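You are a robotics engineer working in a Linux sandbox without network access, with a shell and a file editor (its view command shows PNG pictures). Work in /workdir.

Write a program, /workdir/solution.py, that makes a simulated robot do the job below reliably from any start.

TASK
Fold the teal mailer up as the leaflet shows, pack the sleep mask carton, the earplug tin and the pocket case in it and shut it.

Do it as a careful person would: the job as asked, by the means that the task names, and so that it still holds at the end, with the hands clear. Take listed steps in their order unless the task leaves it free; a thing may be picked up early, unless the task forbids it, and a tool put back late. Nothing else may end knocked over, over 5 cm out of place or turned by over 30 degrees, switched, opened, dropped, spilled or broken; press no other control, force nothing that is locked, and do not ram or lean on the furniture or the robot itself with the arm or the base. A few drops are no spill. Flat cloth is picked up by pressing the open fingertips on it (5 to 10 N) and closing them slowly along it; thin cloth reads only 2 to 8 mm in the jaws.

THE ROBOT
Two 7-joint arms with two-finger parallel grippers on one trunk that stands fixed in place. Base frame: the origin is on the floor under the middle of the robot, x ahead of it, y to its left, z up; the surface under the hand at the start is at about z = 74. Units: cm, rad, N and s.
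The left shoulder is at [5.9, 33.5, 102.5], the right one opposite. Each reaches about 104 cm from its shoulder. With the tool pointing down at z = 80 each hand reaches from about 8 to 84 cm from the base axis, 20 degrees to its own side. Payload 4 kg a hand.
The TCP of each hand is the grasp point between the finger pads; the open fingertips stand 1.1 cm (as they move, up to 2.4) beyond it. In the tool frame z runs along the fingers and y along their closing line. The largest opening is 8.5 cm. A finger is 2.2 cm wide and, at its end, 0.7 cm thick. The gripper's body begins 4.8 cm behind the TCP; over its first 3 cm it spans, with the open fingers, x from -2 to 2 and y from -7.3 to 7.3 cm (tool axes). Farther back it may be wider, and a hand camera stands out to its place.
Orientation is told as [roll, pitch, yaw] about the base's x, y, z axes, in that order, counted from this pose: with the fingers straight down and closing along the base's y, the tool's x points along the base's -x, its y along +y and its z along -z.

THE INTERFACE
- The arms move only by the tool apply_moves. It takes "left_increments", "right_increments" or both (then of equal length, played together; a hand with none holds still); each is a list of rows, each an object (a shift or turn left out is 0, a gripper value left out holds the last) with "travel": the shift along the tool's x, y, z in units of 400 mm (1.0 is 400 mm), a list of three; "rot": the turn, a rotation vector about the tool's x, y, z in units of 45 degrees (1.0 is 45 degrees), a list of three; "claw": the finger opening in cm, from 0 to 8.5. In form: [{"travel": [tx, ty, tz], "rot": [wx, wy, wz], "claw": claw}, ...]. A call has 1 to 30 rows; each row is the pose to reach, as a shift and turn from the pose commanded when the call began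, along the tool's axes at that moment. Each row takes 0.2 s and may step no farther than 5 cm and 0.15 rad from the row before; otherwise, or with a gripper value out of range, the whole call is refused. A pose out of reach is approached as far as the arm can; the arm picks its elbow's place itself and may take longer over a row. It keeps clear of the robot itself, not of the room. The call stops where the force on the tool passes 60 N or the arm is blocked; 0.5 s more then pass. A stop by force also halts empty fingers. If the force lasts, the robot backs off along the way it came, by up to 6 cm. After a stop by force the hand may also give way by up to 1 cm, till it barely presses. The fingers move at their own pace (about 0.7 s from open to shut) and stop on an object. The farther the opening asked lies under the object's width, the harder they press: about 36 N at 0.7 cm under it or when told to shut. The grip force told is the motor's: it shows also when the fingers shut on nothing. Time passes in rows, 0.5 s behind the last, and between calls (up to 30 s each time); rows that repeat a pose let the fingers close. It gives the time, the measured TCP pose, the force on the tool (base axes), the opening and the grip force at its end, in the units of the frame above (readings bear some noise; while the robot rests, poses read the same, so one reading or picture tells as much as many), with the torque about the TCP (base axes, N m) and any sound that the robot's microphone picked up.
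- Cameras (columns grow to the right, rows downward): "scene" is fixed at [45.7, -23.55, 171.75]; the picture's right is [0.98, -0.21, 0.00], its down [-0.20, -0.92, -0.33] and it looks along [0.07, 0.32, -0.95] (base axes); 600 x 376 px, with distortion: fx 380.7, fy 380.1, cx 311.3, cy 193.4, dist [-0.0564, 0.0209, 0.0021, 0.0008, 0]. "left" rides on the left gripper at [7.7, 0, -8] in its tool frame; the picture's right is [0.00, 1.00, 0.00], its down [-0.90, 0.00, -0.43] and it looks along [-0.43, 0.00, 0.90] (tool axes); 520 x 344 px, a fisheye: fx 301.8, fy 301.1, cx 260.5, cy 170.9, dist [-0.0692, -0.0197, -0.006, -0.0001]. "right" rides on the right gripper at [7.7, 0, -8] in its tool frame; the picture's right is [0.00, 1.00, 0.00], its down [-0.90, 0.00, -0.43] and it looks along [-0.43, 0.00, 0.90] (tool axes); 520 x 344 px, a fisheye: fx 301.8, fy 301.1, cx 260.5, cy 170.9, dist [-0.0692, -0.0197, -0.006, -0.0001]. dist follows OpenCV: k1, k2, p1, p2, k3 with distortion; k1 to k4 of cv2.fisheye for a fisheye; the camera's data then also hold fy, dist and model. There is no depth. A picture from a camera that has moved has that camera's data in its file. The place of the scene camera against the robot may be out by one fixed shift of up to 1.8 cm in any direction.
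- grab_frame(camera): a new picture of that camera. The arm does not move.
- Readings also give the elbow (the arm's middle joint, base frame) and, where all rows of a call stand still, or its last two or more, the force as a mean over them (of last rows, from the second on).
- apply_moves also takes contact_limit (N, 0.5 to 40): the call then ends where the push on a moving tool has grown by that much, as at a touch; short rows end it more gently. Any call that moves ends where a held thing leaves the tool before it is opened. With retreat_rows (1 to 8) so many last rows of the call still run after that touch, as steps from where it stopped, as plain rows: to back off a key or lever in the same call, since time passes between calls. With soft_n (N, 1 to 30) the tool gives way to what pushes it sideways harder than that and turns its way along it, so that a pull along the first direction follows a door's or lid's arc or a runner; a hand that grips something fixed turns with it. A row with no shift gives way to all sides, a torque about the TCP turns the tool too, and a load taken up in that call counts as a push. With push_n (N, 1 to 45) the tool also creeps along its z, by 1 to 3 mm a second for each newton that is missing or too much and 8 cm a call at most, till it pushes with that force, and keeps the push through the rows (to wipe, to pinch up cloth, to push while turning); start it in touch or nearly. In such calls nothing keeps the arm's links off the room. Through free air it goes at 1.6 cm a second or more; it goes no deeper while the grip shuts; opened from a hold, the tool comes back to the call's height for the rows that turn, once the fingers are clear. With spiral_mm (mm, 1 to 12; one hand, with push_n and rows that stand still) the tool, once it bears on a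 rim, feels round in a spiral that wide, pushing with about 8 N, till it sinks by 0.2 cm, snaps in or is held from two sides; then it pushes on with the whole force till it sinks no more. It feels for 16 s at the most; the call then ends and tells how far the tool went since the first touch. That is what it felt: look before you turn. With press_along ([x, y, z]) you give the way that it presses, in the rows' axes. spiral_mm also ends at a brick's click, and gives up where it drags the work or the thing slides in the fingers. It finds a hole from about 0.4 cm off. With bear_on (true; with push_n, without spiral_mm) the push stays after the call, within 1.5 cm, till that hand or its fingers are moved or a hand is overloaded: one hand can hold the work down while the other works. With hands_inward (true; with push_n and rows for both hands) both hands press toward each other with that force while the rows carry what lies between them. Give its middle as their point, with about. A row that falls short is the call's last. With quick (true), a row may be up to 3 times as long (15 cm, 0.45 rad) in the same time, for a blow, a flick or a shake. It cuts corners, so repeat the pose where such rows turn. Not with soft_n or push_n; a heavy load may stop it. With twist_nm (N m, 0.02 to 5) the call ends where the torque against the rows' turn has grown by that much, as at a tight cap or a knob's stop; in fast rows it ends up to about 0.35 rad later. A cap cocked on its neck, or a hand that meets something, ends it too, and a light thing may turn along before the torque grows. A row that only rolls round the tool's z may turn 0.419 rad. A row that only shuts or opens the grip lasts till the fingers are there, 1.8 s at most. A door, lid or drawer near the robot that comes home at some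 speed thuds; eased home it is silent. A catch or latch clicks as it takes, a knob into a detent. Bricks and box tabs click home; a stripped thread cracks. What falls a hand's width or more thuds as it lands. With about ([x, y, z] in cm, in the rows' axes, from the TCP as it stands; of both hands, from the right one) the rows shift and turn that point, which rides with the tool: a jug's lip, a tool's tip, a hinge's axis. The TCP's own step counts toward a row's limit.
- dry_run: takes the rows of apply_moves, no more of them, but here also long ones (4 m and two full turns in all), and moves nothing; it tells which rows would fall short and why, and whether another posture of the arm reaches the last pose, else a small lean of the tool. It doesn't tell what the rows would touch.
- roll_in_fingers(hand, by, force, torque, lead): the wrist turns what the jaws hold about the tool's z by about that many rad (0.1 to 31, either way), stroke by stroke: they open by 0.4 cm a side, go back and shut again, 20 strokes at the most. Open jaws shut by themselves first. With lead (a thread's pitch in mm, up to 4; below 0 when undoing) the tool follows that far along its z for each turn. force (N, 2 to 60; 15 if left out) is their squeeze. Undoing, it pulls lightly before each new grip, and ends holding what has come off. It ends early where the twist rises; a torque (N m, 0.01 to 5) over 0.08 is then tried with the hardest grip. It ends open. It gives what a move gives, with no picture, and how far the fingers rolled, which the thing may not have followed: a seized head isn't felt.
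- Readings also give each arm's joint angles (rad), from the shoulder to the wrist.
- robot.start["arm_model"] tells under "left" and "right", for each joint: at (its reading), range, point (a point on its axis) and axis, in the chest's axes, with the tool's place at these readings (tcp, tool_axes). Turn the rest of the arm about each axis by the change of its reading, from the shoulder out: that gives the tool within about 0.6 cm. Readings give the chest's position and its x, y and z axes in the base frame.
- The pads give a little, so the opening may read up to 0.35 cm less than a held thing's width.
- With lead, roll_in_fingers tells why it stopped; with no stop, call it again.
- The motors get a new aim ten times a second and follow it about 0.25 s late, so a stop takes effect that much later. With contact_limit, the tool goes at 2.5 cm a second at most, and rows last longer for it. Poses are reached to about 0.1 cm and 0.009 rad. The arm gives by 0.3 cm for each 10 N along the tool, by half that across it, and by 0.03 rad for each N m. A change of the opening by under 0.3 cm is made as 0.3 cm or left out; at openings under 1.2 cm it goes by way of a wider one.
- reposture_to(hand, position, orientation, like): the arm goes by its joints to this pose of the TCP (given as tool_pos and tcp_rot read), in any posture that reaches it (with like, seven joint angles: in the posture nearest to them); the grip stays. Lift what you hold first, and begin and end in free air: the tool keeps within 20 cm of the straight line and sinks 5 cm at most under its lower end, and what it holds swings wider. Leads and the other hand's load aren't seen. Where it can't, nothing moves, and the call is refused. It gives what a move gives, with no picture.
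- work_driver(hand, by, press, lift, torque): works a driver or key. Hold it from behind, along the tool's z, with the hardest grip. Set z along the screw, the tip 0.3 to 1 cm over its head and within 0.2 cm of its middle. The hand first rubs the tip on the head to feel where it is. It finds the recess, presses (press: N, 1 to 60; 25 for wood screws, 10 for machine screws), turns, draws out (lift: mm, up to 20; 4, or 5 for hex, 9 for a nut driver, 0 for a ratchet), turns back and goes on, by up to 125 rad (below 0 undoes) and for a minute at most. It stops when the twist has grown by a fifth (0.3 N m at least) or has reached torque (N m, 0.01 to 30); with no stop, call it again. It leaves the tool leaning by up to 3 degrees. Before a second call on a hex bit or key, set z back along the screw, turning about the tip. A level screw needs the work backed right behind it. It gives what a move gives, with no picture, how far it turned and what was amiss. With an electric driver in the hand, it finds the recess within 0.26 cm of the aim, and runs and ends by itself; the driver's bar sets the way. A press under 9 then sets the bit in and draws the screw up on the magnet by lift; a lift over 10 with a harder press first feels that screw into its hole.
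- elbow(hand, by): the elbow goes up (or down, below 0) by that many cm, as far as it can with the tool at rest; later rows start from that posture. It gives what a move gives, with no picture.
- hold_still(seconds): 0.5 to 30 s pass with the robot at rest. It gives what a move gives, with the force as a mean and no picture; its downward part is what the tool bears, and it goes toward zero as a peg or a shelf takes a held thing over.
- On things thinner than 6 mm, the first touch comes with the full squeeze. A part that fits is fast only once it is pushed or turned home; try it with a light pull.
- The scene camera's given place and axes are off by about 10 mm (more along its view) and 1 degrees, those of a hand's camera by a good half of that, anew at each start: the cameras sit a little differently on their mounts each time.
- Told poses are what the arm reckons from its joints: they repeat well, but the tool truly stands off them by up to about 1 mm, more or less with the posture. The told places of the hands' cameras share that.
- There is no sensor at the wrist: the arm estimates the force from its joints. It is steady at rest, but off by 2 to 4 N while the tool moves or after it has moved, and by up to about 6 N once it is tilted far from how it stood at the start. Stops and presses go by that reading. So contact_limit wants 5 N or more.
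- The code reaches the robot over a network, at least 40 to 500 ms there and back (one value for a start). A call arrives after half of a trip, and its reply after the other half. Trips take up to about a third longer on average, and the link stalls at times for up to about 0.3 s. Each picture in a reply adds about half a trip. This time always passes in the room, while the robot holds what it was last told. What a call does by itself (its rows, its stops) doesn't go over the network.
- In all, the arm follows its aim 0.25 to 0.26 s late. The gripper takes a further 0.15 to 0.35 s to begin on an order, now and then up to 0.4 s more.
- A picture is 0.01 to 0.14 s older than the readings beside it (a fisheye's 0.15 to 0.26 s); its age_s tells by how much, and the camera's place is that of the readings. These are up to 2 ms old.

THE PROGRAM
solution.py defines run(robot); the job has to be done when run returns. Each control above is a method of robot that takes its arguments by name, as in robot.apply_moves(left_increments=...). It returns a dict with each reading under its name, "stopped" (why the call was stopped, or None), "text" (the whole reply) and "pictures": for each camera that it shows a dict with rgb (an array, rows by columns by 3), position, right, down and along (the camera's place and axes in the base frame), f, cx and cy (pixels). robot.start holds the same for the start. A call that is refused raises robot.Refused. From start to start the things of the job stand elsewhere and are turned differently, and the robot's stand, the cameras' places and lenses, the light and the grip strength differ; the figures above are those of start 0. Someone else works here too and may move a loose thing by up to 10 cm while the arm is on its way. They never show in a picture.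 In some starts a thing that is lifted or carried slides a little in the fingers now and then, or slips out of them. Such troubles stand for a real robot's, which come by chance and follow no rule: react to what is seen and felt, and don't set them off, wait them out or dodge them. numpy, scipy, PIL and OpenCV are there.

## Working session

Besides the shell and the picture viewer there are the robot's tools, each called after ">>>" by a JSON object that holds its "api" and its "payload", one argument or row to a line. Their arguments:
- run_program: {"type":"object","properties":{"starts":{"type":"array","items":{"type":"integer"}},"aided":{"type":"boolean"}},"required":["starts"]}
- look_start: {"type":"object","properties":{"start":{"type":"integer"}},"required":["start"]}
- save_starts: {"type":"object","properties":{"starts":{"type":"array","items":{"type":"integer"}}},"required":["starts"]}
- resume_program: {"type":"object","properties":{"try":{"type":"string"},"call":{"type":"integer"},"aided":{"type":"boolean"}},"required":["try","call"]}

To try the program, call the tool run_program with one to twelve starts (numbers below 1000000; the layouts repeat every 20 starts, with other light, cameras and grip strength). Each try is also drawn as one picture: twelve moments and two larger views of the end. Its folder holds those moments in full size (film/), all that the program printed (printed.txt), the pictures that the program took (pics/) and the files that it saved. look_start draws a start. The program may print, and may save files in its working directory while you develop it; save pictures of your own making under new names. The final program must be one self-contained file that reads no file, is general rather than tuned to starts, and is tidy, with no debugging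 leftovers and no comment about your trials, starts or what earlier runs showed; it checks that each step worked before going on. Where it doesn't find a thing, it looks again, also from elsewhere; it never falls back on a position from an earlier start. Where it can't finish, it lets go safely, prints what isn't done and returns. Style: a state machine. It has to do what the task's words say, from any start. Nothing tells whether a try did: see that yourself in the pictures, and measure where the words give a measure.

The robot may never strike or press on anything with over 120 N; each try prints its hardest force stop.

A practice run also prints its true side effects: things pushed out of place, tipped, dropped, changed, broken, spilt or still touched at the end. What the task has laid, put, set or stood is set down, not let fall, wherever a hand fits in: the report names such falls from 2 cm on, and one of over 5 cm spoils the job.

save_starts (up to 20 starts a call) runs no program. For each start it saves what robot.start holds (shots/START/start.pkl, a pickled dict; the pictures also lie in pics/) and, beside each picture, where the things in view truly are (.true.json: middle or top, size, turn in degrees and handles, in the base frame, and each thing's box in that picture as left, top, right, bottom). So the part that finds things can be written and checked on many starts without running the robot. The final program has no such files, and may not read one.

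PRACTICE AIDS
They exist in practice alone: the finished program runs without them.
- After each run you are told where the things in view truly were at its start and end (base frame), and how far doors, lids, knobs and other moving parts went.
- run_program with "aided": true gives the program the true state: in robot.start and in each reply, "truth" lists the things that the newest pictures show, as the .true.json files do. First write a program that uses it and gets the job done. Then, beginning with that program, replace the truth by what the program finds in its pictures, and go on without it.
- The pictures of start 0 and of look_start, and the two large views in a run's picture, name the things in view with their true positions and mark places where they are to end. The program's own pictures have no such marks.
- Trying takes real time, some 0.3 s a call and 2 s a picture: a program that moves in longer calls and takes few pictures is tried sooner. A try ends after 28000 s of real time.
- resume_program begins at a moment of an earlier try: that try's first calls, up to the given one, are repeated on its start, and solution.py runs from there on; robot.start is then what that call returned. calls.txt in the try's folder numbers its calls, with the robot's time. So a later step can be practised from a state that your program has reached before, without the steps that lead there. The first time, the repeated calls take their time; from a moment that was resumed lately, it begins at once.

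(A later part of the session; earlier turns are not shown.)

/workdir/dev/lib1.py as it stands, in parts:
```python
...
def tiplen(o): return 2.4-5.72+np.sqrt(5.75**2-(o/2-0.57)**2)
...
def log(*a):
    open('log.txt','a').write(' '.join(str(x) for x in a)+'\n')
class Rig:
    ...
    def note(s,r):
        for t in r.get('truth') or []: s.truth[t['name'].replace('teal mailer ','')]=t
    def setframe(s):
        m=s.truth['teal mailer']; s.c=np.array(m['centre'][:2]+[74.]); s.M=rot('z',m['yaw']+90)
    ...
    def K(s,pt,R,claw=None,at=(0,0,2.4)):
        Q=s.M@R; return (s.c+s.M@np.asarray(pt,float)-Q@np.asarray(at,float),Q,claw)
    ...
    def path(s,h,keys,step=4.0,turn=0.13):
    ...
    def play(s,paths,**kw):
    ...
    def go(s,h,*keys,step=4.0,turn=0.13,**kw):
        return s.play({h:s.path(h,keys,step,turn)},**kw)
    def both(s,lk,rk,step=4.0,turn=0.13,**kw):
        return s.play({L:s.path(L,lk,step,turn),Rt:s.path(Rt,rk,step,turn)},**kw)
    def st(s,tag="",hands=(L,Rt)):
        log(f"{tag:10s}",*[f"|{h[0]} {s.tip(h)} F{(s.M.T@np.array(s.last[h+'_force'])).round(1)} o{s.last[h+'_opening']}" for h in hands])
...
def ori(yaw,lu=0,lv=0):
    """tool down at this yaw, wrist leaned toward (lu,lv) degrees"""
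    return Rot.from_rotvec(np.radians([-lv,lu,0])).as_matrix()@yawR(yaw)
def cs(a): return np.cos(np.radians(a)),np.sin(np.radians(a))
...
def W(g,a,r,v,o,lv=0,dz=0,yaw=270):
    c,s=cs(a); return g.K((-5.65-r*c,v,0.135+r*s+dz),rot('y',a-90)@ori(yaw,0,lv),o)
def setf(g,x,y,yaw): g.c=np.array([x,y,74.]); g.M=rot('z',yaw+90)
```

>>> {"api": "resume_program", "payload": {
  "try": "018_start11",
  "call": 37,
  "aided": true
}}

```text
start 11: the program ran to its end; ended at 94 s after 30 calls; force stops 0; side effects: order box left inner is still touched; picture: runs/019_start11/film.png
truly, at the start (base frame, cm): teal mailer middle [48.5, 13.8, 74.1], turned -94.0 degrees; sleep mask carton middle [53.1, -23.8, 75.3], turned 148.0 degrees; teal mailer inside top [48.9, 13.8, 74.3], turned -94.0 degrees; earplug tin middle [57.2, -17.5, 75.3], turned 136.0 degrees; pocket case middle [60.8, -11.5, 75.3], turned 152.0 degrees; teal mailer left outer wall middle [49.4, 25.8, 74.1], turned to -0.0 degrees (shut 90.0, open 0.0); teal mailer left wall top middle [49.6, 29.3, 74.1], turned to 0.0 degrees (shut 90.0, open 0.0); teal mailer left back ear middle [57.9, 24.2, 74.1], turned to 0.0 degrees (shut 90.0, open 0.0); teal mailer left front ear middle [40.6, 25.4, 74.1], turned to -0.0 degrees (shut 90.0, open 0.0); teal mailer back wall middle [57.3, 13.2, 74.1], turned to -0.0 degrees (shut 90.0, open 0.0); order tray middle [57.0, -17.9, 74.5], turned 146.0 degrees; teal mailer left inner wall middle [49.9, 32.7, 74.1], turned to 0.0 degrees (shut 90.0, open 0.0); teal mailer front wall middle [39.7, 14.5, 74.1], turned to 0.0 degrees (shut 90.0, open 0.0); teal mailer left lid wing middle [66.6, 22.5, 74.1], turned to 0.0 degrees (shut 90.0,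 open 0.0); teal mailer lid middle [65.9, 12.5, 74.1], turned to -0.0 degrees (shut 90.0, open 0.0); teal mailer right outer wall middle [47.6, 1.9, 74.1], turned to -0.0 degrees (shut 90.0, open 0.0)
truly, at the end (base frame, cm): teal mailer middle [48.5, 13.6, 74.2], turned -93.0 degrees; sleep mask carton middle [53.1, -23.8, 75.3], turned 148.0 degrees; teal mailer inside top [48.9, 13.6, 74.3], turned -93.0 degrees; earplug tin middle [57.2, -17.5, 75.3], turned 136.0 degrees; pocket case middle [60.8, -11.5, 75.3], turned 152.0 degrees; teal mailer left inner wall middle [49.5, 32.5, 74.1], turned to 0.2 degrees (shut 90.0, open 0.0); teal mailer left wall top middle [49.3, 29.0, 74.1], turned to -0.1 degrees (shut 90.0, open 0.0); teal mailer left outer wall middle [49.1, 25.6, 74.1], turned to -0.0 degrees (shut 90.0, open 0.0); teal mailer left front ear middle [42.3, 24.9, 77.0], turned to -1.2 degrees (shut 90.0, open 0.0); teal mailer left back ear middle [57.7, 24.1, 74.2], turned to 0.0 degrees (shut 90.0, open 0.0); teal mailer right lid wing middle [65.5, 2.7, 74.2], turned to 1.3 degrees (shut 90.0, open 0.0); teal mailer right back ear middle [56.6, 2.2, 74.2], turned to 1.3 degrees (shut 90.0, open 0.0); order tray middle [57.0, -17.9, 74.5], turned 146.0 degrees; teal mailer right inner wall middle [47.6, -5.3, 74.4], turned to 1.2 degrees (shut 90.0, open 0.0); teal mailer right wall top middle [47.8, -1.9, 74.2], turned to 1.1 degrees (shut 90.0, open 0.0); teal mailer right outer wall middle [47.9, 1.6, 74.2], turned to 0.5 degrees (shut 90.0, open 0.0)
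truly, parts that move: teal mailer left outer wall turns from 90 (shut) to 0 (open) degrees: -0 at the start, -0 to -0 on the way, -0 at the end; teal mailer left wall top turns from 90 (shut) to 0 (open) degrees: 0 at the start, -0.1 to 0 on the way, -0.1 at the end; teal mailer left back ear turns from 90 (shut) to 0 (open) degrees: 0 at the start, 0 to 0 on the way, 0 at the end; teal mailer left front ear turns from 90 (shut) to 0 (open) degrees: -0 at the start, -1.8 to -0 on the way, -1.2 at the end; teal mailer back wall turns from 90 (shut) to 0 (open) degrees: -0 at the start, -0.4 to 0.2 on the way, -0 at the end; teal mailer left inner wall turns from 90 (shut) to 0 (open) degrees: 0 at the start, 0 to 0.2 on the way, 0.2 at the end; teal mailer front wall turns from 90 (shut) to 0 (open) degrees: 0 at the start, 0 to 136.5 on the way, 69.5 at the end; teal mailer left lid wing turns from 90 (shut) to 0 (open) degrees: 0 at the start, 0 to 0 on the way, 0 at the end
```

```bash
cd /workdir; dev/lg | cut -c1-170
```

```text
runs/019_start11
    scene [48.1, 13.5, 83.9] -94.0 20 fw 50, lfe -1, rfe -1
under      |l [-6.5   4.07 14.92] F[-0.7 -1.1 -1.8] o0.3 |r [15.19 -9.5   3.35] F[-4.1 -0.8  0.5] o0.0
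    scene [48.6, 14.8, 83.6] -90.0 20 fw 51, lfe -1, l 1, rlw -1
    scene [48.6, 13.6, 74.2] -93.0 0 fw 69, lfe -1, rbe 1, rfe -1, rlw 1, row 1, rwt 1
    scene [48.6, 13.6, 74.2] -93.0 0 fw 70, lfe -1, rbe 1, rfe -1, rlw 1, row 1, rwt 1
pin        |l [-5.67  2.91 -1.17] F[ 0.6 -0.9 13.4] o8.63 |r [15.22 -9.54  3.4 ] F[-3.4  1.1 -0.4] o0.0
    scene [48.6, 13.6, 74.1] -93.0 0 fw 70, lfe -1, rbe 1, rfe -1, rlw 1, row 1, rwt 1
a 55       |r [12.03 -9.52  7.27] F[-1.   0.7 -0.7] o0.0
    scene [48.6, 13.6, 74.1] -93.0 0 fw 70, lfe -1, rbe 1, rfe -1, rlw 1, row 1, rwt 1
a 85       |r [ 7.63 -9.57  9.56] F[-1.4  1.2  0.8] o0.0
    scene [48.6, 13.6, 74.1] -93.0 0 fw 70, lfe -1, rbe 1, rfe -1, riw 1, rlw 1, row 1, rwt 1
    scene [48.6, 13.6, 74.1] -93.0 0 fw 70, lfe -1, rbe 1, rfe -1, rlw 1, row 1, rwt 1
pin        |l [ 0.09 18.05 -0.78] F[-8.  -2.6 26.7] o8.55 |r [14.06 -9.58  4.66] F[-2.5  1.9 -0.4] o0.0
    scene [48.5, 13.6, 74.2] -93.0 0 lfe -1, rbe 1, rlw 1, row 0, rwt 1
a 100      |r [ 5.12 -9.5   9.64] F[-2.7  1.2 -1.1] o0.0
    scene [48.5, 13.6, 74.2] -93.0 0 lfe -1, rbe 1, rfe -1, riw 1, row 0, rwt 1
a 125      |r [ 1.14 -9.53  8.54] F[-0.7  2.7  0.3] o0.0
    scene [48.5, 13.6, 74.2] -93.0 0 fw 70, lfe -1, rbe 1, rfe -1, riw 1, row 0, rwt 1
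a 137      |r [-0.46 -9.53  7.37] F[-3.2  2.2 -0.8] o0.0
    scene [48.5, 13.6, 74.2] -93.0 0 fw 70, lfe -1, rbe 1, rfe -1, riw 1, row 0, rwt 1
a 145      |r [-1.43 -9.51  6.51] F[-3.3  2.1  0.2] o0.0
    scene [48.5, 13.6, 74.2] -93.0 0 fw 70, lfe -1, rbe 1, rfe -1, riw 1, row 0, rwt 1
    scene [48.5, 13.6, 74.2] -93.0 0 lfe -1, rbe 1, riw 1, rlw 1, row 0, rwt 1
    right [48.5, 13.6, 74.2] -93.0 0 lfe -1, rbe 1, riw 1, rlw 1, row 0, rwt 1
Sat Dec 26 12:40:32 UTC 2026
```

```bash
cd /workdir; sed -i 's/dz=12)\]/dz=20)]/' dev/exp.py; cat dev/lib1.py dev/exp.py > solution.py
```

```text
(no output)
```

>>> {"api": "resume_program", "payload": {
  "try": "018_start11",
  "call": 37,
  "aided": true
}}

```text
start 11: the program ran to its end; ended at 95 s after 30 calls; force stops 0; side effects: order box left inner is still touched; picture: runs/020_start11/film.png
truly, at the start (base frame, cm): teal mailer middle [48.5, 13.8, 74.1], turned -94.0 degrees; sleep mask carton middle [53.1, -23.8, 75.3], turned 148.0 degrees; teal mailer inside top [48.9, 13.8, 74.3], turned -94.0 degrees; earplug tin middle [57.2, -17.5, 75.3], turned 136.0 degrees; pocket case middle [60.8, -11.5, 75.3], turned 152.0 degrees; teal mailer left outer wall middle [49.4, 25.8, 74.1], turned to -0.0 degrees (shut 90.0, open 0.0); teal mailer left wall top middle [49.6, 29.3, 74.1], turned to 0.0 degrees (shut 90.0, open 0.0); teal mailer left back ear middle [57.9, 24.2, 74.1], turned to 0.0 degrees (shut 90.0, open 0.0); teal mailer left front ear middle [40.6, 25.4, 74.1], turned to -0.0 degrees (shut 90.0, open 0.0); teal mailer back wall middle [57.3, 13.2, 74.1], turned to -0.0 degrees (shut 90.0, open 0.0); order tray middle [57.0, -17.9, 74.5], turned 146.0 degrees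; teal mailer left inner wall middle [49.9, 32.7, 74.1], turned to 0.0 degrees (shut 90.0, open 0.0); teal mailer front wall middle [39.7, 14.5, 74.1], turned to 0.0 degrees (shut 90.0, open 0.0); teal mailer left lid wing middle [66.6, 22.5, 74.1], turned to 0.0 degrees (shut 90.0, open 0.0); teal mailer lid middle [65.9, 12.5, 74.1], turned to -0.0 degrees (shut 90.0, open 0.0); teal mailer right outer wall middle [47.6, 1.9, 74.1], turned to -0.0 degrees (shut 90.0, open 0.0)
truly, at the end (base frame, cm): teal mailer middle [47.7, 13.8, 74.2], turned -96.0 degrees; sleep mask carton middle [53.1, -23.8, 75.3], turned 148.0 degrees; teal mailer inside top [48.1, 13.8, 74.3], turned -96.0 degrees; earplug tin middle [57.2, -17.5, 75.3], turned 136.0 degrees; pocket case middle [60.8, -11.5, 75.3], turned 152.0 degrees; teal mailer left inner wall middle [49.6, 32.7, 74.1], turned to 0.6 degrees (shut 90.0, open 0.0); teal mailer left wall top middle [49.3, 29.2, 74.1], turned to -0.5 degrees (shut 90.0, open 0.0); teal mailer left outer wall middle [48.9, 25.8, 74.2], turned to -0.0 degrees (shut 90.0, open 0.0); teal mailer left front ear middle [42.3, 25.4, 77.0], turned to -1.2 degrees (shut 90.0, open 0.0); teal mailer left back ear middle [55.9, 24.1, 76.8], turned to -1.4 degrees (shut 90.0, open 0.0); teal mailer right lid wing middle [57.2, 2.8, 84.9], turned to 12.9 degrees (shut 90.0, open 0.0); teal mailer right back ear middle [53.6, 2.2, 76.8], turned to -1.3 degrees (shut 90.0, open 0.0); order tray middle [57.0, -17.9, 74.5], turned 146.0 degrees; teal mailer left lid wing middle [59.7, 22.7, 84.7], turned to 0.0 degrees (shut 90.0, open 0.0); teal mailer right inner wall middle [45.8, -5.0, 74.2], turned to -0.0 degrees (shut 90.0, open 0.0); teal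 mailer right wall top middle [46.1, -1.6, 74.2], turned to -0.0 degrees (shut 90.0, open 0.0)
truly, parts that move: teal mailer left outer wall turns from 90 (shut) to 0 (open) degrees: -0 at the start, -0 to 2.3 on the way, -0 at the end; teal mailer left wall top turns from 90 (shut) to 0 (open) degrees: 0 at the start, -0.5 to 1.9 on the way, -0.5 at the end; teal mailer left back ear turns from 90 (shut) to 0 (open) degrees: 0 at the start, -2.8 to 0 on the way, -1.4 at the end; teal mailer left front ear turns from 90 (shut) to 0 (open) degrees: -0 at the start, -1.3 to -0 on the way, -1.2 at the end; teal mailer back wall turns from 90 (shut) to 0 (open) degrees: -0 at the start, -0.1 to 78.6 on the way, 37.7 at the end; teal mailer left inner wall turns from 90 (shut) to 0 (open) degrees: 0 at the start, 0 to 1.4 on the way, 0.6 at the end; teal mailer front wall turns from 90 (shut) to 0 (open) degrees: 0 at the start, 0 to 84.2 on the way, 72.7 at the end; teal mailer left lid wing turns from 90 (shut) to 0 (open) degrees: 0 at the start, 0 to 0 on the way, 0 at the end
```

```bash
cd /workdir; dev/lg | cut -c1-170
```

```text
runs/020_start11
    scene [47.7, 13.6, 91.1] -94.0 29 fw 41, lfe -1, rfe -1
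under      |l [-6.65  4.01 22.96] F[-1.3 -2.3 -0.1] o0.27 |r [15.2  -9.46  3.38] F[-3.   0.7 -0.1] o0.0
    scene [47.7, 13.6, 91.1] -94.0 29 fw 41, lfe -1, rfe -1
    scene [48.4, 13.6, 75.6] -93.0 15 fw 84, lfe -1, low 2, rfe -1, rlw 3, row 1
    scene [48.4, 13.7, 75.7] -93.0 13 fw 74, lfe -1, low 1, rfe -1, rlw 3, row 1
pin        |l [-5.6   2.88 -1.06] F[ 2.5  0.4 14.1] o8.63 |r [15.17 -9.51  3.3 ] F[-3.5  1.  -3.7] o0.0
    scene [48.6, 13.7, 74.3] -93.0 1 bw 19, fw 74, lfe -1, low 1, l 3, rfe -1, rlw 24, row 1
a 55       |r [12.06 -9.54  7.28] F[-0.2 -0.9 -2.9] o0.0
    scene [48.5, 13.6, 74.1] -93.0 0 bw 51, fw 73, lfe -1, low 1, l 4, rfe -1, rlw 27
a 85       |r [ 7.63 -9.53  9.47] F[0.4 0.9 0.6] o0.0
    scene [48.1, 13.6, 74.1] -95.0 0 bw 79, fw 73, lfe -1, low 1, l 4, rfe -1, rlw 22
    scene [48.1, 13.6, 74.1] -95.0 0 bw 39, fw 73, lfe -1, low 1, l 1, rfe -1, rlw 12
pin        |l [ 0.07 18.04 -0.77] F[-6.2 -3.  24.7] o8.55 |r [14.04 -9.56  4.65] F[-2.2  2.5 -1.8] o0.0
    scene [47.9, 13.8, 74.2] -95.0 0 bw 38, lfe -1, l 1, rlw 12
a 100      |r [ 5.13 -9.54  9.69] F[-0.   0.3 -2.2] o0.0
    scene [47.9, 13.9, 75.1] -95.0 4 lfe -1, liw 1, low 2, lwt 1, l 2, rlw 23
a 125      |r [ 1.17 -9.59  8.6 ] F[2.1 2.4 1.6] o0.0
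    scene [47.9, 13.9, 75.2] -95.0 5 lbe -1, lfe -1, liw 1, low 2, lwt 2, rfe -1, rlw 25
a 137      |r [-0.44 -9.62  7.45] F[-1.1  1.2  1.1] o0.0
    scene [47.8, 13.9, 75.3] -95.0 5 lbe -2, lfe -1, liw 1, low 2, lwt 2, rfe -1, rlw 26
a 145      |r [-1.3  -9.61  6.54] F[-0.1  0.5  2.4] o0.0
    scene [47.7, 13.9, 75.2] -96.0 5 lbe -3, lfe -1, liw 1, low 2, lwt 2, rbe -1, rfe -1, rlw 29
    scene [47.7, 13.8, 74.2] -96.0 0 lbe -1, lfe -1, liw 1, lwt -0, rbe -1, rlw 13
    right [47.7, 13.8, 74.2] -96.0 0 lbe -1, lfe -1, liw 1, lwt -0, rbe -1, rlw 13
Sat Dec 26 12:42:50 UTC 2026
```

View /workdir/runs/020_start11/film.png

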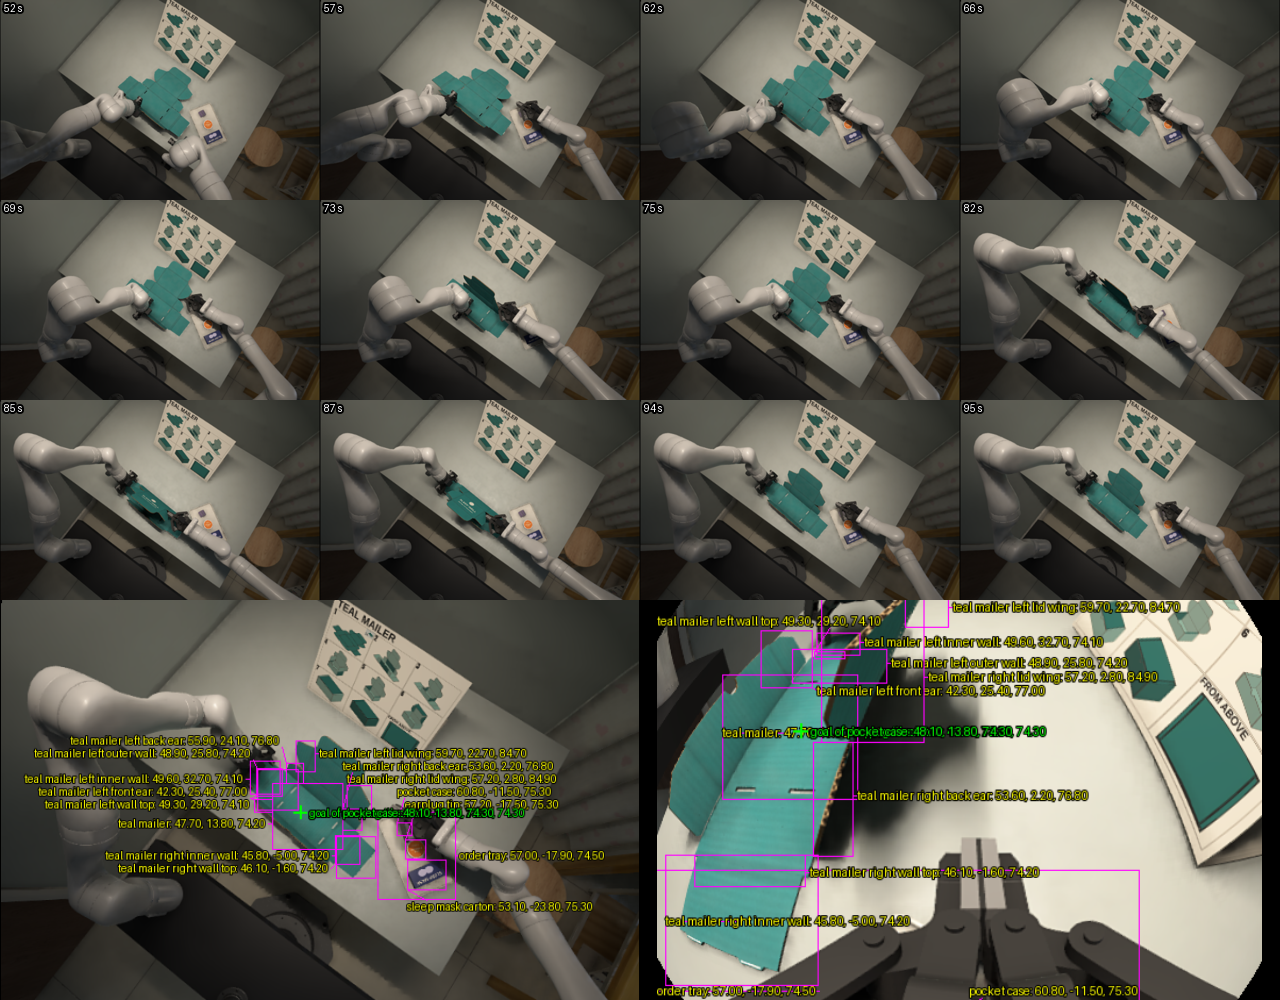

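```bash
cd /workdir; cat >> dev/lib1.py <<'EOF'
def state(g,tag='',cams=('scene',L,Rt)):
    T={}
    for c in cams:
        r=g.robot.grab_frame(camera=c); g.note(r)
        T.update({t['name'].replace('teal mailer ',''):t for t in r['truth']})
    m=T.get('teal mailer',{}); ab=lambda n:''.join(w[0] for w in n.split())
    miss=[ab(n) for n in ('front wall','back wall','lid') if n not in T]
    log('  ',tag,m.get('centre'),m.get('yaw'),m.get('tilt'),', '.join(f"{ab(n)} {t['now']:.0f}" for n,t in sorted(T.items()) if 'now' in t and abs(t['now'])>2.5),'?'+','.join(miss) if miss else '')
EOF
cat > dev/exp.py <<'EOF'
def main(robot):
    g=Rig(robot); setf(g,47.9,13.8,-95); K=g.K
    def B(a,r=9.5,v=-9.5,ln=65):
        c,s=cs(a); return K((5.65+r*c+1.15*s,v,0.135+r*s-1.15*c),ori(-90,0,-ln))
    state(g,'137')
    g.go(Rt,B(135,6,-5,35),step=1.5); state(g,'slid')
    for a in (143,149,154):
        g.go(Rt,B(a,6,-5,35),step=1); g.st(f'a {a}',[Rt]); state(g)
    g.go(Rt,B(135,6,-5,35),B(135),*[B(a) for a in np.linspace(125,55,8)],K((15,-18,8),ori(-90,0,-65)),step=2); state(g,'rest')
EOF
cat dev/lib1.py dev/exp.py > solution.py; tail -12 runs/020_start11/calls.txt | cut -c1-100
```

```text
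56 79.7 s grab_frame
57 82.0 s apply_moves
58 82.3 s grab_frame
59 84.6 s apply_moves
60 84.8 s grab_frame
61 87.2 s apply_moves
62 87.4 s grab_frame
63 89.8 s apply_moves
64 90.0 s grab_frame
65 94.1 s apply_moves
66 94.3 s grab_frame
67 94.8 s grab_frame
```

>>> {"api": "resume_program", "payload": {
  "try": "020_start11",
  "call": 62,
  "aided": true
}}

```text
start 11: the program ran to its end; ended at 105 s after 23 calls; force stops 0; side effects: order box left inner is still touched; picture: runs/021_start11/film.png
truly, at the start (base frame, cm): teal mailer middle [48.5, 13.8, 74.1], turned -94.0 degrees; sleep mask carton middle [53.1, -23.8, 75.3], turned 148.0 degrees; teal mailer inside top [48.9, 13.8, 74.3], turned -94.0 degrees; earplug tin middle [57.2, -17.5, 75.3], turned 136.0 degrees; pocket case middle [60.8, -11.5, 75.3], turned 152.0 degrees; teal mailer left outer wall middle [49.4, 25.8, 74.1], turned to -0.0 degrees (shut 90.0, open 0.0); teal mailer left wall top middle [49.6, 29.3, 74.1], turned to 0.0 degrees (shut 90.0, open 0.0); teal mailer left back ear middle [57.9, 24.2, 74.1], turned to 0.0 degrees (shut 90.0, open 0.0); teal mailer left front ear middle [40.6, 25.4, 74.1], turned to -0.0 degrees (shut 90.0, open 0.0); teal mailer back wall middle [57.3, 13.2, 74.1], turned to -0.0 degrees (shut 90.0, open 0.0); order tray middle [57.0, -17.9, 74.5], turned 146.0 degrees; teal mailer left inner wall middle [49.9, 32.7, 74.1], turned to 0.0 degrees (shut 90.0, open 0.0); teal mailer front wall middle [39.7, 14.5, 74.1], turned to 0.0 degrees (shut 90.0, open 0.0); teal mailer left lid wing middle [66.6, 22.5, 74.1], turned to 0.0 degrees (shut 90.0, open 0.0); teal mailer lid middle [65.9, 12.5, 74.1], turned to -0.0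 degrees (shut 90.0, open 0.0); teal mailer right outer wall middle [47.6, 1.9, 74.1], turned to -0.0 degrees (shut 90.0, open 0.0)
truly, at the end (base frame, cm): teal mailer middle [47.8, 13.8, 74.2], turned -96.0 degrees; sleep mask carton middle [53.1, -23.8, 75.3], turned 148.0 degrees; teal mailer inside top [48.2, 13.8, 74.3], turned -96.0 degrees; earplug tin middle [57.2, -17.5, 75.3], turned 136.0 degrees; pocket case middle [60.8, -11.5, 75.3], turned 152.0 degrees; teal mailer left inner wall middle [49.6, 32.7, 74.1], turned to 0.6 degrees (shut 90.0, open 0.0); teal mailer left wall top middle [49.3, 29.2, 74.1], turned to -0.5 degrees (shut 90.0, open 0.0); teal mailer left outer wall middle [49.0, 25.8, 74.2], turned to -0.0 degrees (shut 90.0, open 0.0); teal mailer left front ear middle [42.3, 25.4, 77.0], turned to -1.2 degrees (shut 90.0, open 0.0); teal mailer left back ear middle [55.8, 24.1, 76.8], turned to -3.7 degrees (shut 90.0, open 0.0); teal mailer right lid wing middle [56.7, 2.9, 85.2], turned to 12.6 degrees (shut 90.0, open 0.0); teal mailer right back ear middle [53.7, 2.2, 76.8], turned to -3.7 degrees (shut 90.0, open 0.0); order tray middle [57.0, -17.9, 74.5], turned 146.0 degrees; teal mailer left lid wing middle [59.1, 22.8, 85.0], turned to 0.0 degrees (shut 90.0, open 0.0); teal mailer right inner wall middle [45.9, -5.0, 74.2], turned to -0.0 degrees (shut 90.0, open 0.0); teal mailer right wall top middle [46.3, -1.6, 74.2], turned to 0.0 degrees (shut 90.0, open 0.0)
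truly, parts that move: teal mailer left outer wall turns from 90 (shut) to 0 (open) degrees: -0 at the start, -0 to 2.3 on the way, -0 at the end; teal mailer left wall top turns from 90 (shut) to 0 (open) degrees: 0 at the start, -0.5 to 1.9 on the way, -0.5 at the end; teal mailer left back ear turns from 90 (shut) to 0 (open) degrees: 0 at the start, -16.6 to 0 on the way, -3.7 at the end; teal mailer left front ear turns from 90 (shut) to 0 (open) degrees: -0 at the start, -1.3 to -0 on the way, -1.2 at the end; teal mailer back wall turns from 90 (shut) to 0 (open) degrees: -0 at the start, -0.1 to 144.2 on the way, 144.2 at the end; teal mailer left inner wall turns from 90 (shut) to 0 (open) degrees: 0 at the start, 0 to 1.4 on the way, 0.6 at the end; teal mailer front wall turns from 90 (shut) to 0 (open) degrees: 0 at the start, 0 to 84.2 on the way, 72.7 at the end; teal mailer left lid wing turns from 90 (shut) to 0 (open) degrees: 0 at the start, 0 to 0 on the way, 0 at the end
```

```bash
cd /workdir; dev/lg | cut -c1-170
```

```text
runs/021_start11
   137 [47.8, 13.9, 75.3] -95.0 5 rlw 26 ?fw,bw,l
   slid [47.8, 13.8, 74.2] -96.0 0 bw 132, rlw 13 ?fw
a 143      |r [ 1.7  -4.93  4.84] F[0.6 2.7 3.8] o0.0
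    [47.8, 13.8, 74.2] -96.0 0 bw 138, lbe -4, rbe -4, rlw 13 ?fw
a 149      |r [ 1.47 -4.91  4.61] F[2.8 2.9 5.7] o0.0
    [47.8, 13.8, 74.1] -96.0 0 bw 141, lbe -10, rbe -10, rlw 13 ?fw
a 154      |r [ 1.24 -4.91  4.35] F[2.3 2.4 8.4] o0.0
    [47.8, 13.8, 74.1] -96.0 0 bw 144, lbe -17, rbe -17, rlw 13 ?fw
   rest [47.8, 13.8, 74.2] -96.0 0 lbe -4, rbe -4, rlw 13 ?fw,bw,l
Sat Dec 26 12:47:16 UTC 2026
```

```bash
cd /workdir; cat >> dev/lib1.py <<'EOF'
def ear(g,h,end,side,emax,u0=5.65,rho=3.6,z=3.0,rep=None):
    """end: +1 back, -1 front; side: +1 left, -1 right"""
    R=ori(0,0,50*side)
    def P(e,gap=0,dz=0):
        c,s=cs(e); t=0.135+1.1*abs(c)+0.6*abs(s)+gap
        return g.K((end*(u0-rho*s+t*c),side*(8.5+rho*c+t*s),z+dz),R,0)
    p=P(0,1.8); away=g.M@np.array([0,side*5.,0])
    g.go(h,(p[0]+away+[0,0,6],R,0),(p[0]+away,R,0),p)
    for e0,e1 in ((0,45),(60,90),(100,125),(130,emax)):
        g.go(h,*[P(e) for e in np.linspace(e0,e1,4)],step=2); g.st(f'e {e1}',[h]); state(g,cams=rep or (h,'scene'))
    g.go(h,*[P(e) for e in np.linspace(emax-15,50,6)]); p=P(50); g.go(h,(p[0]+away+[0,0,4],R,0)); state(g,'rest')
EOF
cat > dev/exp.py <<'EOF'
def main(robot):
    g=Rig(robot); setf(g,47.8,13.8,-96); K=g.K
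    g.cmd[L]=K((0,18.5,-0.7),ori(270,0,15),8.5,(0,0,1.1))[:2]
    g.both([K((0,18.5,1.5),ori(270,0,15),8.5,(0,0,1.1)),K((0,19,11),ori(270,0,15),8.5),W(g,80,11,4.5,6,20)],[K((12,-22,14),ori(-45,0,-50),0),K((10,-20,12),ori(0,0,-50),0)])
    state(g); g.setframe()
    g.go(L,W(g,78,3,4.5,6,20),W(g,78,3,4.5,0,20)); g.go(L,W(g,90,2.9,4.5,0,20)); g.st('pinch',[L]); state(g); g.setframe()
    ear(g,Rt,1,-1,150,u0=6.2)
    ear(g,Rt,-1,-1,150)
EOF
cat dev/lib1.py dev/exp.py > solution.py; tail -1 runs/021_start11/calls.txt | cut -c1-100
```

```text
85 104.8 s grab_frame
```

>>> {"api": "resume_program", "payload": {
  "try": "021_start11",
  "call": 85,
  "aided": true
}}

```text
start 11: the program ran to its end; ended at 148 s after 45 calls; force stops 0; side effects: order box front is still touched; picture: runs/022_start11/film.png
truly, at the start (base frame, cm): teal mailer middle [48.5, 13.8, 74.1], turned -94.0 degrees; sleep mask carton middle [53.1, -23.8, 75.3], turned 148.0 degrees; teal mailer inside top [48.9, 13.8, 74.3], turned -94.0 degrees; earplug tin middle [57.2, -17.5, 75.3], turned 136.0 degrees; pocket case middle [60.8, -11.5, 75.3], turned 152.0 degrees; teal mailer left outer wall middle [49.4, 25.8, 74.1], turned to -0.0 degrees (shut 90.0, open 0.0); teal mailer left wall top middle [49.6, 29.3, 74.1], turned to 0.0 degrees (shut 90.0, open 0.0); teal mailer left back ear middle [57.9, 24.2, 74.1], turned to 0.0 degrees (shut 90.0, open 0.0); teal mailer left front ear middle [40.6, 25.4, 74.1], turned to -0.0 degrees (shut 90.0, open 0.0); teal mailer back wall middle [57.3, 13.2, 74.1], turned to -0.0 degrees (shut 90.0, open 0.0); order tray middle [57.0, -17.9, 74.5], turned 146.0 degrees; teal mailer left inner wall middle [49.9,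 32.7, 74.1], turned to 0.0 degrees (shut 90.0, open 0.0); teal mailer front wall middle [39.7, 14.5, 74.1], turned to 0.0 degrees (shut 90.0, open 0.0); teal mailer left lid wing middle [66.6, 22.5, 74.1], turned to 0.0 degrees (shut 90.0, open 0.0); teal mailer lid middle [65.9, 12.5, 74.1], turned to -0.0 degrees (shut 90.0, open 0.0); teal mailer right outer wall middle [47.6, 1.9, 74.1], turned to -0.0 degrees (shut 90.0, open 0.0)
truly, at the end (base frame, cm): teal mailer middle [48.4, 13.9, 74.2], turned -94.0 degrees; sleep mask carton middle [53.1, -23.8, 75.3], turned 148.0 degrees; teal mailer inside top [48.8, 13.9, 74.3], turned -94.0 degrees; earplug tin middle [57.2, -17.5, 75.3], turned 136.0 degrees; pocket case middle [60.8, -11.5, 75.3], turned 152.0 degrees; teal mailer front wall middle [42.7, 14.3, 77.3], turned to 89.6 degrees (shut 90.0, open 0.0); teal mailer left front ear middle [43.5, 25.3, 77.2], turned to -1.1 degrees (shut 90.0, open 0.0); teal mailer right inner wall middle [47.1, -4.9, 74.3], turned to 0.4 degrees (shut 90.0, open 0.0); teal mailer right wall top middle [47.3, -1.5, 74.2], turned to 0.9 degrees (shut 90.0, open 0.0); teal mailer left outer wall middle [49.2, 25.9, 74.2], turned to 0.6 degrees (shut 90.0, open 0.0); teal mailer right front ear middle [44.6, 5.2, 77.2], turned to 78.1 degrees (shut 90.0, open 0.0); teal mailer right outer wall middle [47.6, 2.0, 74.2], turned to 0.0 degrees (shut 90.0, open 0.0); teal mailer left wall top middle [49.5, 29.4, 74.2], turned to -0.5 degrees (shut 90.0, open 0.0); teal mailer right back ear middle [51.8, 4.3, 77.6], turned to 69.5 degrees (shut 90.0, open 0.0); teal mailer back wall middle [54.7, 13.5, 77.2], turned to 77.3 degrees (shut 90.0, open 0.0); teal mailer left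 back ear middle [55.6, 24.5, 77.1], turned to -3.6 degrees (shut 90.0, open 0.0)
truly, parts that move: teal mailer left outer wall turns from 90 (shut) to 0 (open) degrees: -0 at the start, -0 to 1.9 on the way, 0.6 at the end; teal mailer left wall top turns from 90 (shut) to 0 (open) degrees: 0 at the start, -0.5 to 1.9 on the way, -0.5 at the end; teal mailer left back ear turns from 90 (shut) to 0 (open) degrees: 0 at the start, -16.6 to 0 on the way, -3.6 at the end; teal mailer left front ear turns from 90 (shut) to 0 (open) degrees: -0 at the start, -1.2 to -0 on the way, -1.1 at the end; teal mailer back wall turns from 90 (shut) to 0 (open) degrees: -0 at the start, -0 to 144.2 on the way, 77.3 at the end; teal mailer left inner wall turns from 90 (shut) to 0 (open) degrees: 0 at the start, 0 to 1.4 on the way, 0.5 at the end; teal mailer front wall turns from 90 (shut) to 0 (open) degrees: 0 at the start, 0 to 90.9 on the way, 89.6 at the end; teal mailer left lid wing turns from 90 (shut) to 0 (open) degrees: 0 at the start, 0 to 0 on the way, 0 at the end
```

```bash
cd /workdir; dev/lg | cut -c1-170
```

```text
runs/022_start11
    [47.8, 13.8, 74.2] -96.0 0 bw 66, fw 73, rbe -4, rlw 13 
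pinch      |l [-5.23  4.19  3.07] F[-1.5 -3.9  0.5] o0.27
    [48.4, 14.0, 74.2] -94.0 0 bw 68, fw 90, lbe -4, rbe -4, rlw 12 ?l
e 45       |r [  4.62 -12.01   3.01] F[ 0.4  1.6 -1.7] o0.0
    [48.3, 13.9, 74.3] -95.0 1 bw 95, fw 91, lbe -4, rbe 29, rlw 12 ?l
e 90       |r [ 2.64 -9.42  2.95] F[-1.5 -1.9 -1.5] o0.0
    [48.7, 14.3, 74.2] -93.0 0 bw 91, fw 90, rbe 79, rlw 36 ?l
e 125      |r [ 2.5  -7.53  3.05] F[-3.1 -2.9  0.6] o0.0
    [48.7, 14.3, 74.2] -93.0 0 bw 83, fw 89, rbe 108, rlw 63 
e 150      |r [ 3.14 -6.19  3.04] F[-4.8 -3.2  0.7] o0.0
    [48.7, 14.3, 74.2] -93.0 0 bw 77, fw 89, rbe 132, rlw 79 
   rest [48.4, 14.0, 74.2] -94.0 0 bw 78, fw 90, rbe 70, rlw 40 ?l
e 45       |r [ -4.06 -12.     3.01] F[-6.7  2.7  1. ] o0.0
    [48.5, 14.1, 74.2] -93.0 0 bw 78, fw 89, lbe -4, rbe 70, rfe 38 ?l
e 90       |r [-2.06 -9.19  3.03] F[-2.2 -0.2  1. ] o0.0
    [48.4, 14.0, 74.2] -94.0 0 bw 78, fw 90, rbe 70, rfe 86, rlw 40 ?l
e 125      |r [-1.88 -7.5   2.97] F[-3. -2.  0.] o0.0
    [48.4, 14.0, 74.2] -94.0 0 bw 77, fw 90, rbe 70, rfe 119, rlw 40 ?l
e 150      |r [-2.6  -6.02  3.  ] F[-1.1 -1.6  0.2] o0.0
    [48.4, 14.0, 74.2] -94.0 0 bw 77, fw 90, rbe 70, rfe 147, rlw 40 ?l
   rest [48.4, 13.9, 74.2] -94.0 0 bw 77, fw 90, lbe -4, rbe 70, rfe 78 ?l
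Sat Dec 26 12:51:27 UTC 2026
```

```bash
cd /workdir; python3 - <<'EOF'
s=open('dev/lib1.py').read()
s=s.replace("R=ori(0,0,50*side)\n    def P(e,gap=0,dz=0):\n        c,s=cs(e); t=0.135+1.1*abs(c)+0.6*abs(s)+gap","R=ori(90*side,0,65*side)\n    def P(e,gap=0,dz=0):\n        c,s=cs(e); t=0.135+0.6*abs(c)+0.45*abs(s)+gap")
s+='''
def turned(g,k,pt,axis,deg):
    c=g.c+g.M@np.asarray(pt,float); Q=Rot.from_rotvec(np.radians(deg)*(g.M@np.asarray(axis,float))).as_matrix()
    return (c+Q@(k[0]-c),Q@k[1],None)
def raise_side(g,h,hold,side):
    K=g.K; R=ori(90*side,0,65*side); base=g.cmd[hold]
    def P(a,r=10.8):
        c,s=cs(a); return K((0,side*(8.83+r*c+0.9*s),0.135+r*s-0.9*c),R,0)
    g.play({hold:g.path(hold,[turned(g,base,(0,-8.83*side,0),(side,0,0),14)],turn=0.06),h:g.path(h,[K((0,side*26,9),R,0)])})
    g.go(h,K((0,side*25,3.4),R),K((0,side*19.3,3.4),R)); state(g,'under')
    g.go(hold,base+(None,),turn=0.06); state(g,'down')
    g.go(h,*[P(a) for a in np.linspace(30,60,4)],step=2); state(g,'60')
    g.go(h,*[P(a) for a in np.linspace(70,102,4)],step=2); state(g,'102')
    g.go(h,*[P(a) for a in np.linspace(90,30,7)],K((0,side*26,9),R),step=2); state(g,'rest')
def roll_side(g,h,side,w=5):
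    K=g.K; R=ori(0)
    def T(v,z,o=w): return K((0,side*v,z),R,o,(0,-side*(o/2+.35),tiplen(o)))
    g.go(h,K((0,side*26,14),ori(45*side,0,30*side),w),T(22,10),T(21,6.5))
    ks=[T(8.83+1.2+13*cs(a)[0],13*cs(a)[1]-2.3) for a in (45,55,65,75,85)]
    g.go(h,*ks,step=2); state(g,'up')
    for v,z in ((8.2,10.6),(6.5,9.8),(5.2,8.4),(4.7,6.7),(4.7,5),(4.7,3.5)):
        g.go(h,T(v,z),step=1); g.st(f'{v} {z}',[h]); state(g,cams=('scene',h))
    for o in (3,1.8,0):
        v=8.48-max(0,o-1)*0.23
        g.go(h,K((0,side*v,2.2),R,o,(0,0,tiplen(max(o,1)))),step=1); g.st(f'o {o}',[h]); state(g,cams=('scene',h))
    g.go(h,K((0,side*8.48,2.2),R,3),K((0,side*8.48,12),R,3)); state(g,'open')
'''
open('dev/lib1.py','w').write(s)
EOF
cat > dev/exp.py <<'EOF'
def main(robot):
    g=Rig(robot); setf(g,47.8,13.8,-96); K=g.K
    g.cmd[L]=K((0,18.5,-0.7),ori(270,0,15),8.5,(0,0,1.1))[:2]
    g.go(L,K((0,18.5,1.5),ori(270,0,15),8.5,(0,0,1.1)),K((0,19,11),ori(270,0,15),8.5),W(g,80,11,4.5,6,30))
    state(g); g.setframe()
    g.go(L,W(g,78,3,4.5,6,30),W(g,78,3,4.5,0,30)); g.go(L,W(g,90,2.9,4.5,0,30)); g.st('pinch',[L]); state(g); g.setframe()
    ear(g,Rt,1,-1,165,u0=6.0)
    ear(g,Rt,-1,-1,160)
    raise_side(g,Rt,L,-1)
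    roll_side(g,Rt,-1)
EOF
cat dev/lib1.py dev/exp.py > solution.py
```

```text
(no output)
```

>>> {"api": "resume_program", "payload": {
  "try": "021_start11",
  "call": 85,
  "aided": true
}}

```text
start 11: the program ran to its end; ended at 196 s after 102 calls; force stops 0; side effects: order box front is still touched; picture: runs/023_start11/film.png
truly, at the start (base frame, cm): teal mailer middle [48.5, 13.8, 74.1], turned -94.0 degrees; sleep mask carton middle [53.1, -23.8, 75.3], turned 148.0 degrees; teal mailer inside top [48.9, 13.8, 74.3], turned -94.0 degrees; earplug tin middle [57.2, -17.5, 75.3], turned 136.0 degrees; pocket case middle [60.8, -11.5, 75.3], turned 152.0 degrees; teal mailer left outer wall middle [49.4, 25.8, 74.1], turned to -0.0 degrees (shut 90.0, open 0.0); teal mailer left wall top middle [49.6, 29.3, 74.1], turned to 0.0 degrees (shut 90.0, open 0.0); teal mailer left back ear middle [57.9, 24.2, 74.1], turned to 0.0 degrees (shut 90.0, open 0.0); teal mailer left front ear middle [40.6, 25.4, 74.1], turned to -0.0 degrees (shut 90.0, open 0.0); teal mailer back wall middle [57.3, 13.2, 74.1], turned to -0.0 degrees (shut 90.0, open 0.0); order tray middle [57.0, -17.9, 74.5], turned 146.0 degrees; teal mailer left inner wall middle [49.9, 32.7, 74.1], turned to 0.0 degrees (shut 90.0, open 0.0); teal mailer front wall middle [39.7, 14.5, 74.1], turned to 0.0 degrees (shut 90.0, open 0.0); teal mailer left lid wing middle [66.6, 22.5, 74.1], turned to 0.0 degrees (shut 90.0, open 0.0); teal mailer lid middle [65.9, 12.5, 74.1], turned to -0.0 degrees (shut 90.0, open 0.0); teal mailer right outer wall middle [47.6, 1.9, 74.1], turned to -0.0 degrees (shut 90.0, open 0.0)
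truly, at the end (base frame, cm): teal mailer middle [48.4, 14.1, 74.2], turned -94.0 degrees; sleep mask carton middle [53.1, -23.8, 75.3], turned 148.0 degrees; teal mailer inside top [48.8, 14.0, 74.4], turned -94.0 degrees; earplug tin middle [57.2, -17.5, 75.3], turned 136.0 degrees; pocket case middle [60.8, -11.5, 75.3], turned 152.0 degrees; teal mailer right inner wall middle [47.8, 3.8, 81.5], turned to 62.7 degrees (shut 90.0, open 0.0); teal mailer front wall middle [42.8, 14.4, 77.3], turned to 89.4 degrees (shut 90.0, open 0.0); teal mailer left front ear middle [43.5, 25.4, 77.3], turned to -1.0 degrees (shut 90.0, open 0.0); teal mailer right lid wing middle [56.7, 3.5, 85.5], turned to 12.4 degrees (shut 90.0, open 0.0); teal mailer right back ear middle [52.1, 4.8, 77.8], turned to 79.5 degrees (shut 90.0, open 0.0); teal mailer right front ear middle [44.7, 5.6, 77.2], turned to 86.7 degrees (shut 90.0, open 0.0); teal mailer left outer wall middle [49.2, 26.0, 74.3], turned to 0.6 degrees (shut 90.0, open 0.0); teal mailer right outer wall middle [47.7, 3.3, 76.6], turned to 51.5 degrees (shut 90.0, open 0.0); teal mailer left wall top middle [49.5, 29.5, 74.3], turned to 1.2 degrees (shut 90.0, open 0.0); teal mailer lid middle [57.8, 13.4, 85.4], turned to 0.2 degrees (shut 90.0, open 0.0); teal mailer back wall middle [55.1, 13.6, 77.2], turned to 71.8 degrees (shut 90.0, open 0.0)
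truly, parts that move: teal mailer left outer wall turns from 90 (shut) to 0 (open) degrees: -0 at the start, -0 to 2.7 on the way, 0.6 at the end; teal mailer left wall top turns from 90 (shut) to 0 (open) degrees: 0 at the start, -0.5 to 4.1 on the way, 1.2 at the end; teal mailer left back ear turns from 90 (shut) to 0 (open) degrees: 0 at the start, -3.7 to 0 on the way, -3.6 at the end; teal mailer left front ear turns from 90 (shut) to 0 (open) degrees: -0 at the start, -1.2 to -0 on the way, -1 at the end; teal mailer back wall turns from 90 (shut) to 0 (open) degrees: -0 at the start, -0 to 81.8 on the way, 71.8 at the end; teal mailer left inner wall turns from 90 (shut) to 0 (open) degrees: 0 at the start, 0 to 0.9 on the way, 0.9 at the end; teal mailer front wall turns from 90 (shut) to 0 (open) degrees: 0 at the start, 0 to 90.1 on the way, 89.4 at the end; teal mailer left lid wing turns from 90 (shut) to 0 (open) degrees: 0 at the start, 0 to 0 on the way, 0 at the end
```

```bash
cd /workdir; dev/lg | cut -c1-170
```

```text
runs/023_start11
    [47.8, 13.8, 74.2] -96.0 0 bw 66, fw 73, lbe -4, rbe -4, rlw 13 ?l
pinch      |l [-5.22  4.15  3.02] F[-0.7 -2.   0.3] o0.27
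    [48.4, 14.0, 74.2] -94.0 0 bw 68, fw 90, lbe -4, rbe -4, rlw 12 ?l
e 45       |r [  4.11 -11.55   2.91] F[-0.9 -0.9 -1.3] o0.0
    [48.4, 14.1, 74.2] -94.0 0 bw 78, fw 90, rbe 47, rlw 12 ?l
e 90       |r [ 2.44 -9.01  2.97] F[ 0.1 -0.8 -0.3] o0.0
    [48.4, 14.1, 74.2] -94.0 0 bw 82, fw 90, rbe 90, rlw 12 ?l
e 125      |r [ 2.6  -7.05  2.96] F[-2.1 -0.3 -0.3] o0.0
    [48.5, 14.1, 74.2] -94.0 0 bw 81, fw 90, rbe 120, rlw 12 ?l
e 165      |r [ 4.21 -5.18  2.98] F[-4.6 -0.1  0.2] o0.0
    [48.5, 14.2, 74.2] -93.0 0 bw 70, fw 89, rbe 150, rlw 12 
   rest [48.4, 14.1, 74.2] -94.0 0 bw 70, fw 90, rbe 80, rlw 12 ?l
e 45       |r [ -3.72 -11.61   3.02] F[-5.2  0.5 -1.8] o0.0
    [48.5, 14.2, 74.2] -93.0 0 bw 70, fw 90, lbe -4, rbe 80, rfe 38 ?l
e 90       |r [-2.04 -9.06  3.01] F[-4.5 -0.2 -0.2] o0.0
    [48.5, 14.1, 74.2] -93.0 0 bw 70, fw 90, rbe 80, rfe 88, rlw 12 ?l
e 125      |r [-2.18 -7.12  3.  ] F[-2.7 -1.1  0.4] o0.0
    [48.4, 14.1, 74.2] -94.0 0 bw 70, fw 90, rbe 80, rfe 123, rlw 12 ?l
e 160      |r [-3.59 -5.41  2.98] F[ 0.9 -0.7  1.3] o0.0
    [48.4, 14.0, 74.2] -94.0 0 bw 70, fw 90, lbe -4, rbe 80, rfe 164 ?l
   rest [48.4, 14.0, 74.2] -94.0 0 bw 70, fw 90, lbe -4, rbe 80, rfe 87 ?l
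   under [48.4, 14.6, 75.8] -94.0 7 bw 71, fw 89, lbe -4, low 3, lwt 4, rbe 80, rfe 87, row 3 ?l
   down [48.4, 14.1, 74.2] -93.0 1 bw 71, fw 90, lbe -4, rbe 79, rfe 87, riw 5, row 20, rwt 6 ?l
   60 [48.4, 14.1, 74.2] -94.0 0 bw 71, fw 90, rbe 79, rfe 87, riw 5, rlw 12, row 56, rwt 6 ?l
   102 [48.4, 14.1, 74.2] -94.0 0 bw 71, fw 90, rbe 91, rfe 90, riw 10, rlw 12, row 90, rwt 11 ?l
   rest [48.4, 14.1, 74.2] -94.0 0 bw 71, fw 90, lbe -4, rfe 87 ?l
   up [48.4, 14.1, 74.2] -94.0 0 bw 71, fw 90, rbe 86, rfe 89, riw 3, rlw 12, row 82, rwt 4 ?l
8.2 10.6   |r [  0.   -11.01  10.18] F[-3.1 -1.2  1. ] o4.98
    [48.4, 14.2, 74.2] -94.0 1 bw 71, fw 90, rbe 91, rfe 90, riw 9, rlw 12, row 90, rwt 10 ?l
6.5 9.8    |r [ 0.03 -9.35  9.49] F[-3.  -0.8  1.6] o4.98
    [48.4, 14.2, 74.2] -93.0 1 fw 90, rbe 92, rfe 90, riw 13, rlw 12, row 90, rwt 26 ?bw
5.2 8.4    |r [ 0.02 -7.97  8.1 ] F[-2.7 -1.9  4.3] o5.02
    [48.4, 14.1, 74.2] -93.0 1 fw 90, rbe 97, rfe 90, riw 13, rlw 12, row 90, rwt 51 ?bw
4.7 6.7    |r [ 0.   -7.49  6.48] F[-1.4 -0.6  4.6] o5.05
    [48.4, 14.1, 74.2] -93.0 1 bw 71, fw 90, rbe 100, rfe 90, riw 30, rlw 12, row 90, rwt 62 
4.7 5      |r [ 0.02 -7.32  4.93] F[-0.5 -0.3  5.7] o5.17
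    [48.4, 14.1, 74.2] -93.0 1 bw 71, fw 90, rbe 95, rfe 90, riw 72, rlw 12, row 90, rwt 48 ?l
4.7 3.5    |r [ 0.03 -7.09  3.52] F[-1.8  4.2  7. ] o5.43
    [48.4, 14.0, 74.2] -94.0 0 bw 71, fw 90, rbe 89, rfe 89, riw 92, rlw 12, row 88, rwt 41 ?l
o 3        |r [-0.03 -7.04  3.29] F[-1.9  8.9 16.7] o4.86
    [48.4, 13.9, 74.2] -94.0 1 bw 71, fw 90, rbe 89, rfe 90, riw 106, rlw 12, row 89, rwt 33 ?l
o 1.8      |r [-0.04 -7.13  3.3 ] F[-2.7 12.4 14. ] o4.83
    [48.4, 13.8, 74.2] -94.0 1 bw 71, fw 90, rbe 89, rfe 90, riw 107, rlw 12, row 89, rwt 32 ?l
o 0        |r [-0.04 -7.21  3.31] F[-3.4 13.5 13.5] o4.79
    [48.4, 13.8, 74.2] -94.0 0 bw 71, fw 90, rbe 89, rfe 90, riw 108, rlw 12, row 89, rwt 32 ?l
   ! ['stopped in row 4 (right hand): the held thing left the tool; the commanded pose is now the measured one']
   open [48.4, 14.1, 74.2] -94.0 0 bw 72, fw 89, rbe 80, rfe 87, riw 63, rlw 12, row 52, rwt 31 
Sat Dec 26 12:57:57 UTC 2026
```

```bash
cd /workdir; awk '{printf "%s:%s ", $1, substr($4,1,1)}' runs/023_start11/calls.txt | cut -d' ' -f86-; python3 - <<'EOF'
s=open('/workdir/dev/lib1.py').read()
s=s.replace("g.go(h,*[P(e) for e in np.linspace(e0,e1,4)],step=2); g.st(f'e {e1}',[h]); state(g,cams=rep or (h,'scene'))","g.go(h,*[P(e) for e in np.linspace(e0,e1,4)],step=2)\n    state(g,cams=(h,))")
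s+='''
def press_ears(g,h,side,lv=12):
    K=g.K
    def P(o,z,du=0,lu=0): return K((du,side*8.75,z),ori(270*side,lu,lv*side),o,(0,0,tiplen(o)))
    g.go(h,P(7.1,12),P(7.1,7.5)); 
    g.go(h,P(7.1,6.5),P(7.1,5.8),step=0.5); g.st('touch',[h]); state(g)
    g.go(h,*[P(7.1-3.8*t,5.8-1.2*t,-0.5*t,-6*t) for t in np.linspace(0.125,1,8)]); g.st('drawn',[h]); state(g)
'''
open('/workdir/dev/lib1.py','w').write(s)
EOF
```

```text
86:a 87:g 88:g 89:g 90:a 91:a 92:g 93:g 94:g 95:a 96:a 97:g 98:g 99:a 100:g 101:g 102:a 103:g 104:g 105:a 106:g 107:g 108:a 109:a 110:g 111:g 112:g 113:a 114:a 115:g 116:g 117:a 118:g 119:g 120:a 121:g 122:g 123:a 124:g 125:g 126:a 127:a 128:g 129:g 130:g 131:a 132:a 133:g 134:g 135:g 136:a 137:g 138:g 139:g 140:a 141:g 142:g 143:g 144:a 145:g 146:g 147:g 148:a 149:g 150:g 151:g 152:a 153:a 154:g 155:g 156:g 157:a 158:g 159:g 160:a 161:g 162:g 163:a 164:g 165:g 166:a 167:g 168:g 169:a 170:g 171:g 172:a 173:g 174:g 175:a 176:g 177:g 178:a 179:g 180:g 181:a 182:g 183:g 184:a 185:g 186:g 187:g 
```

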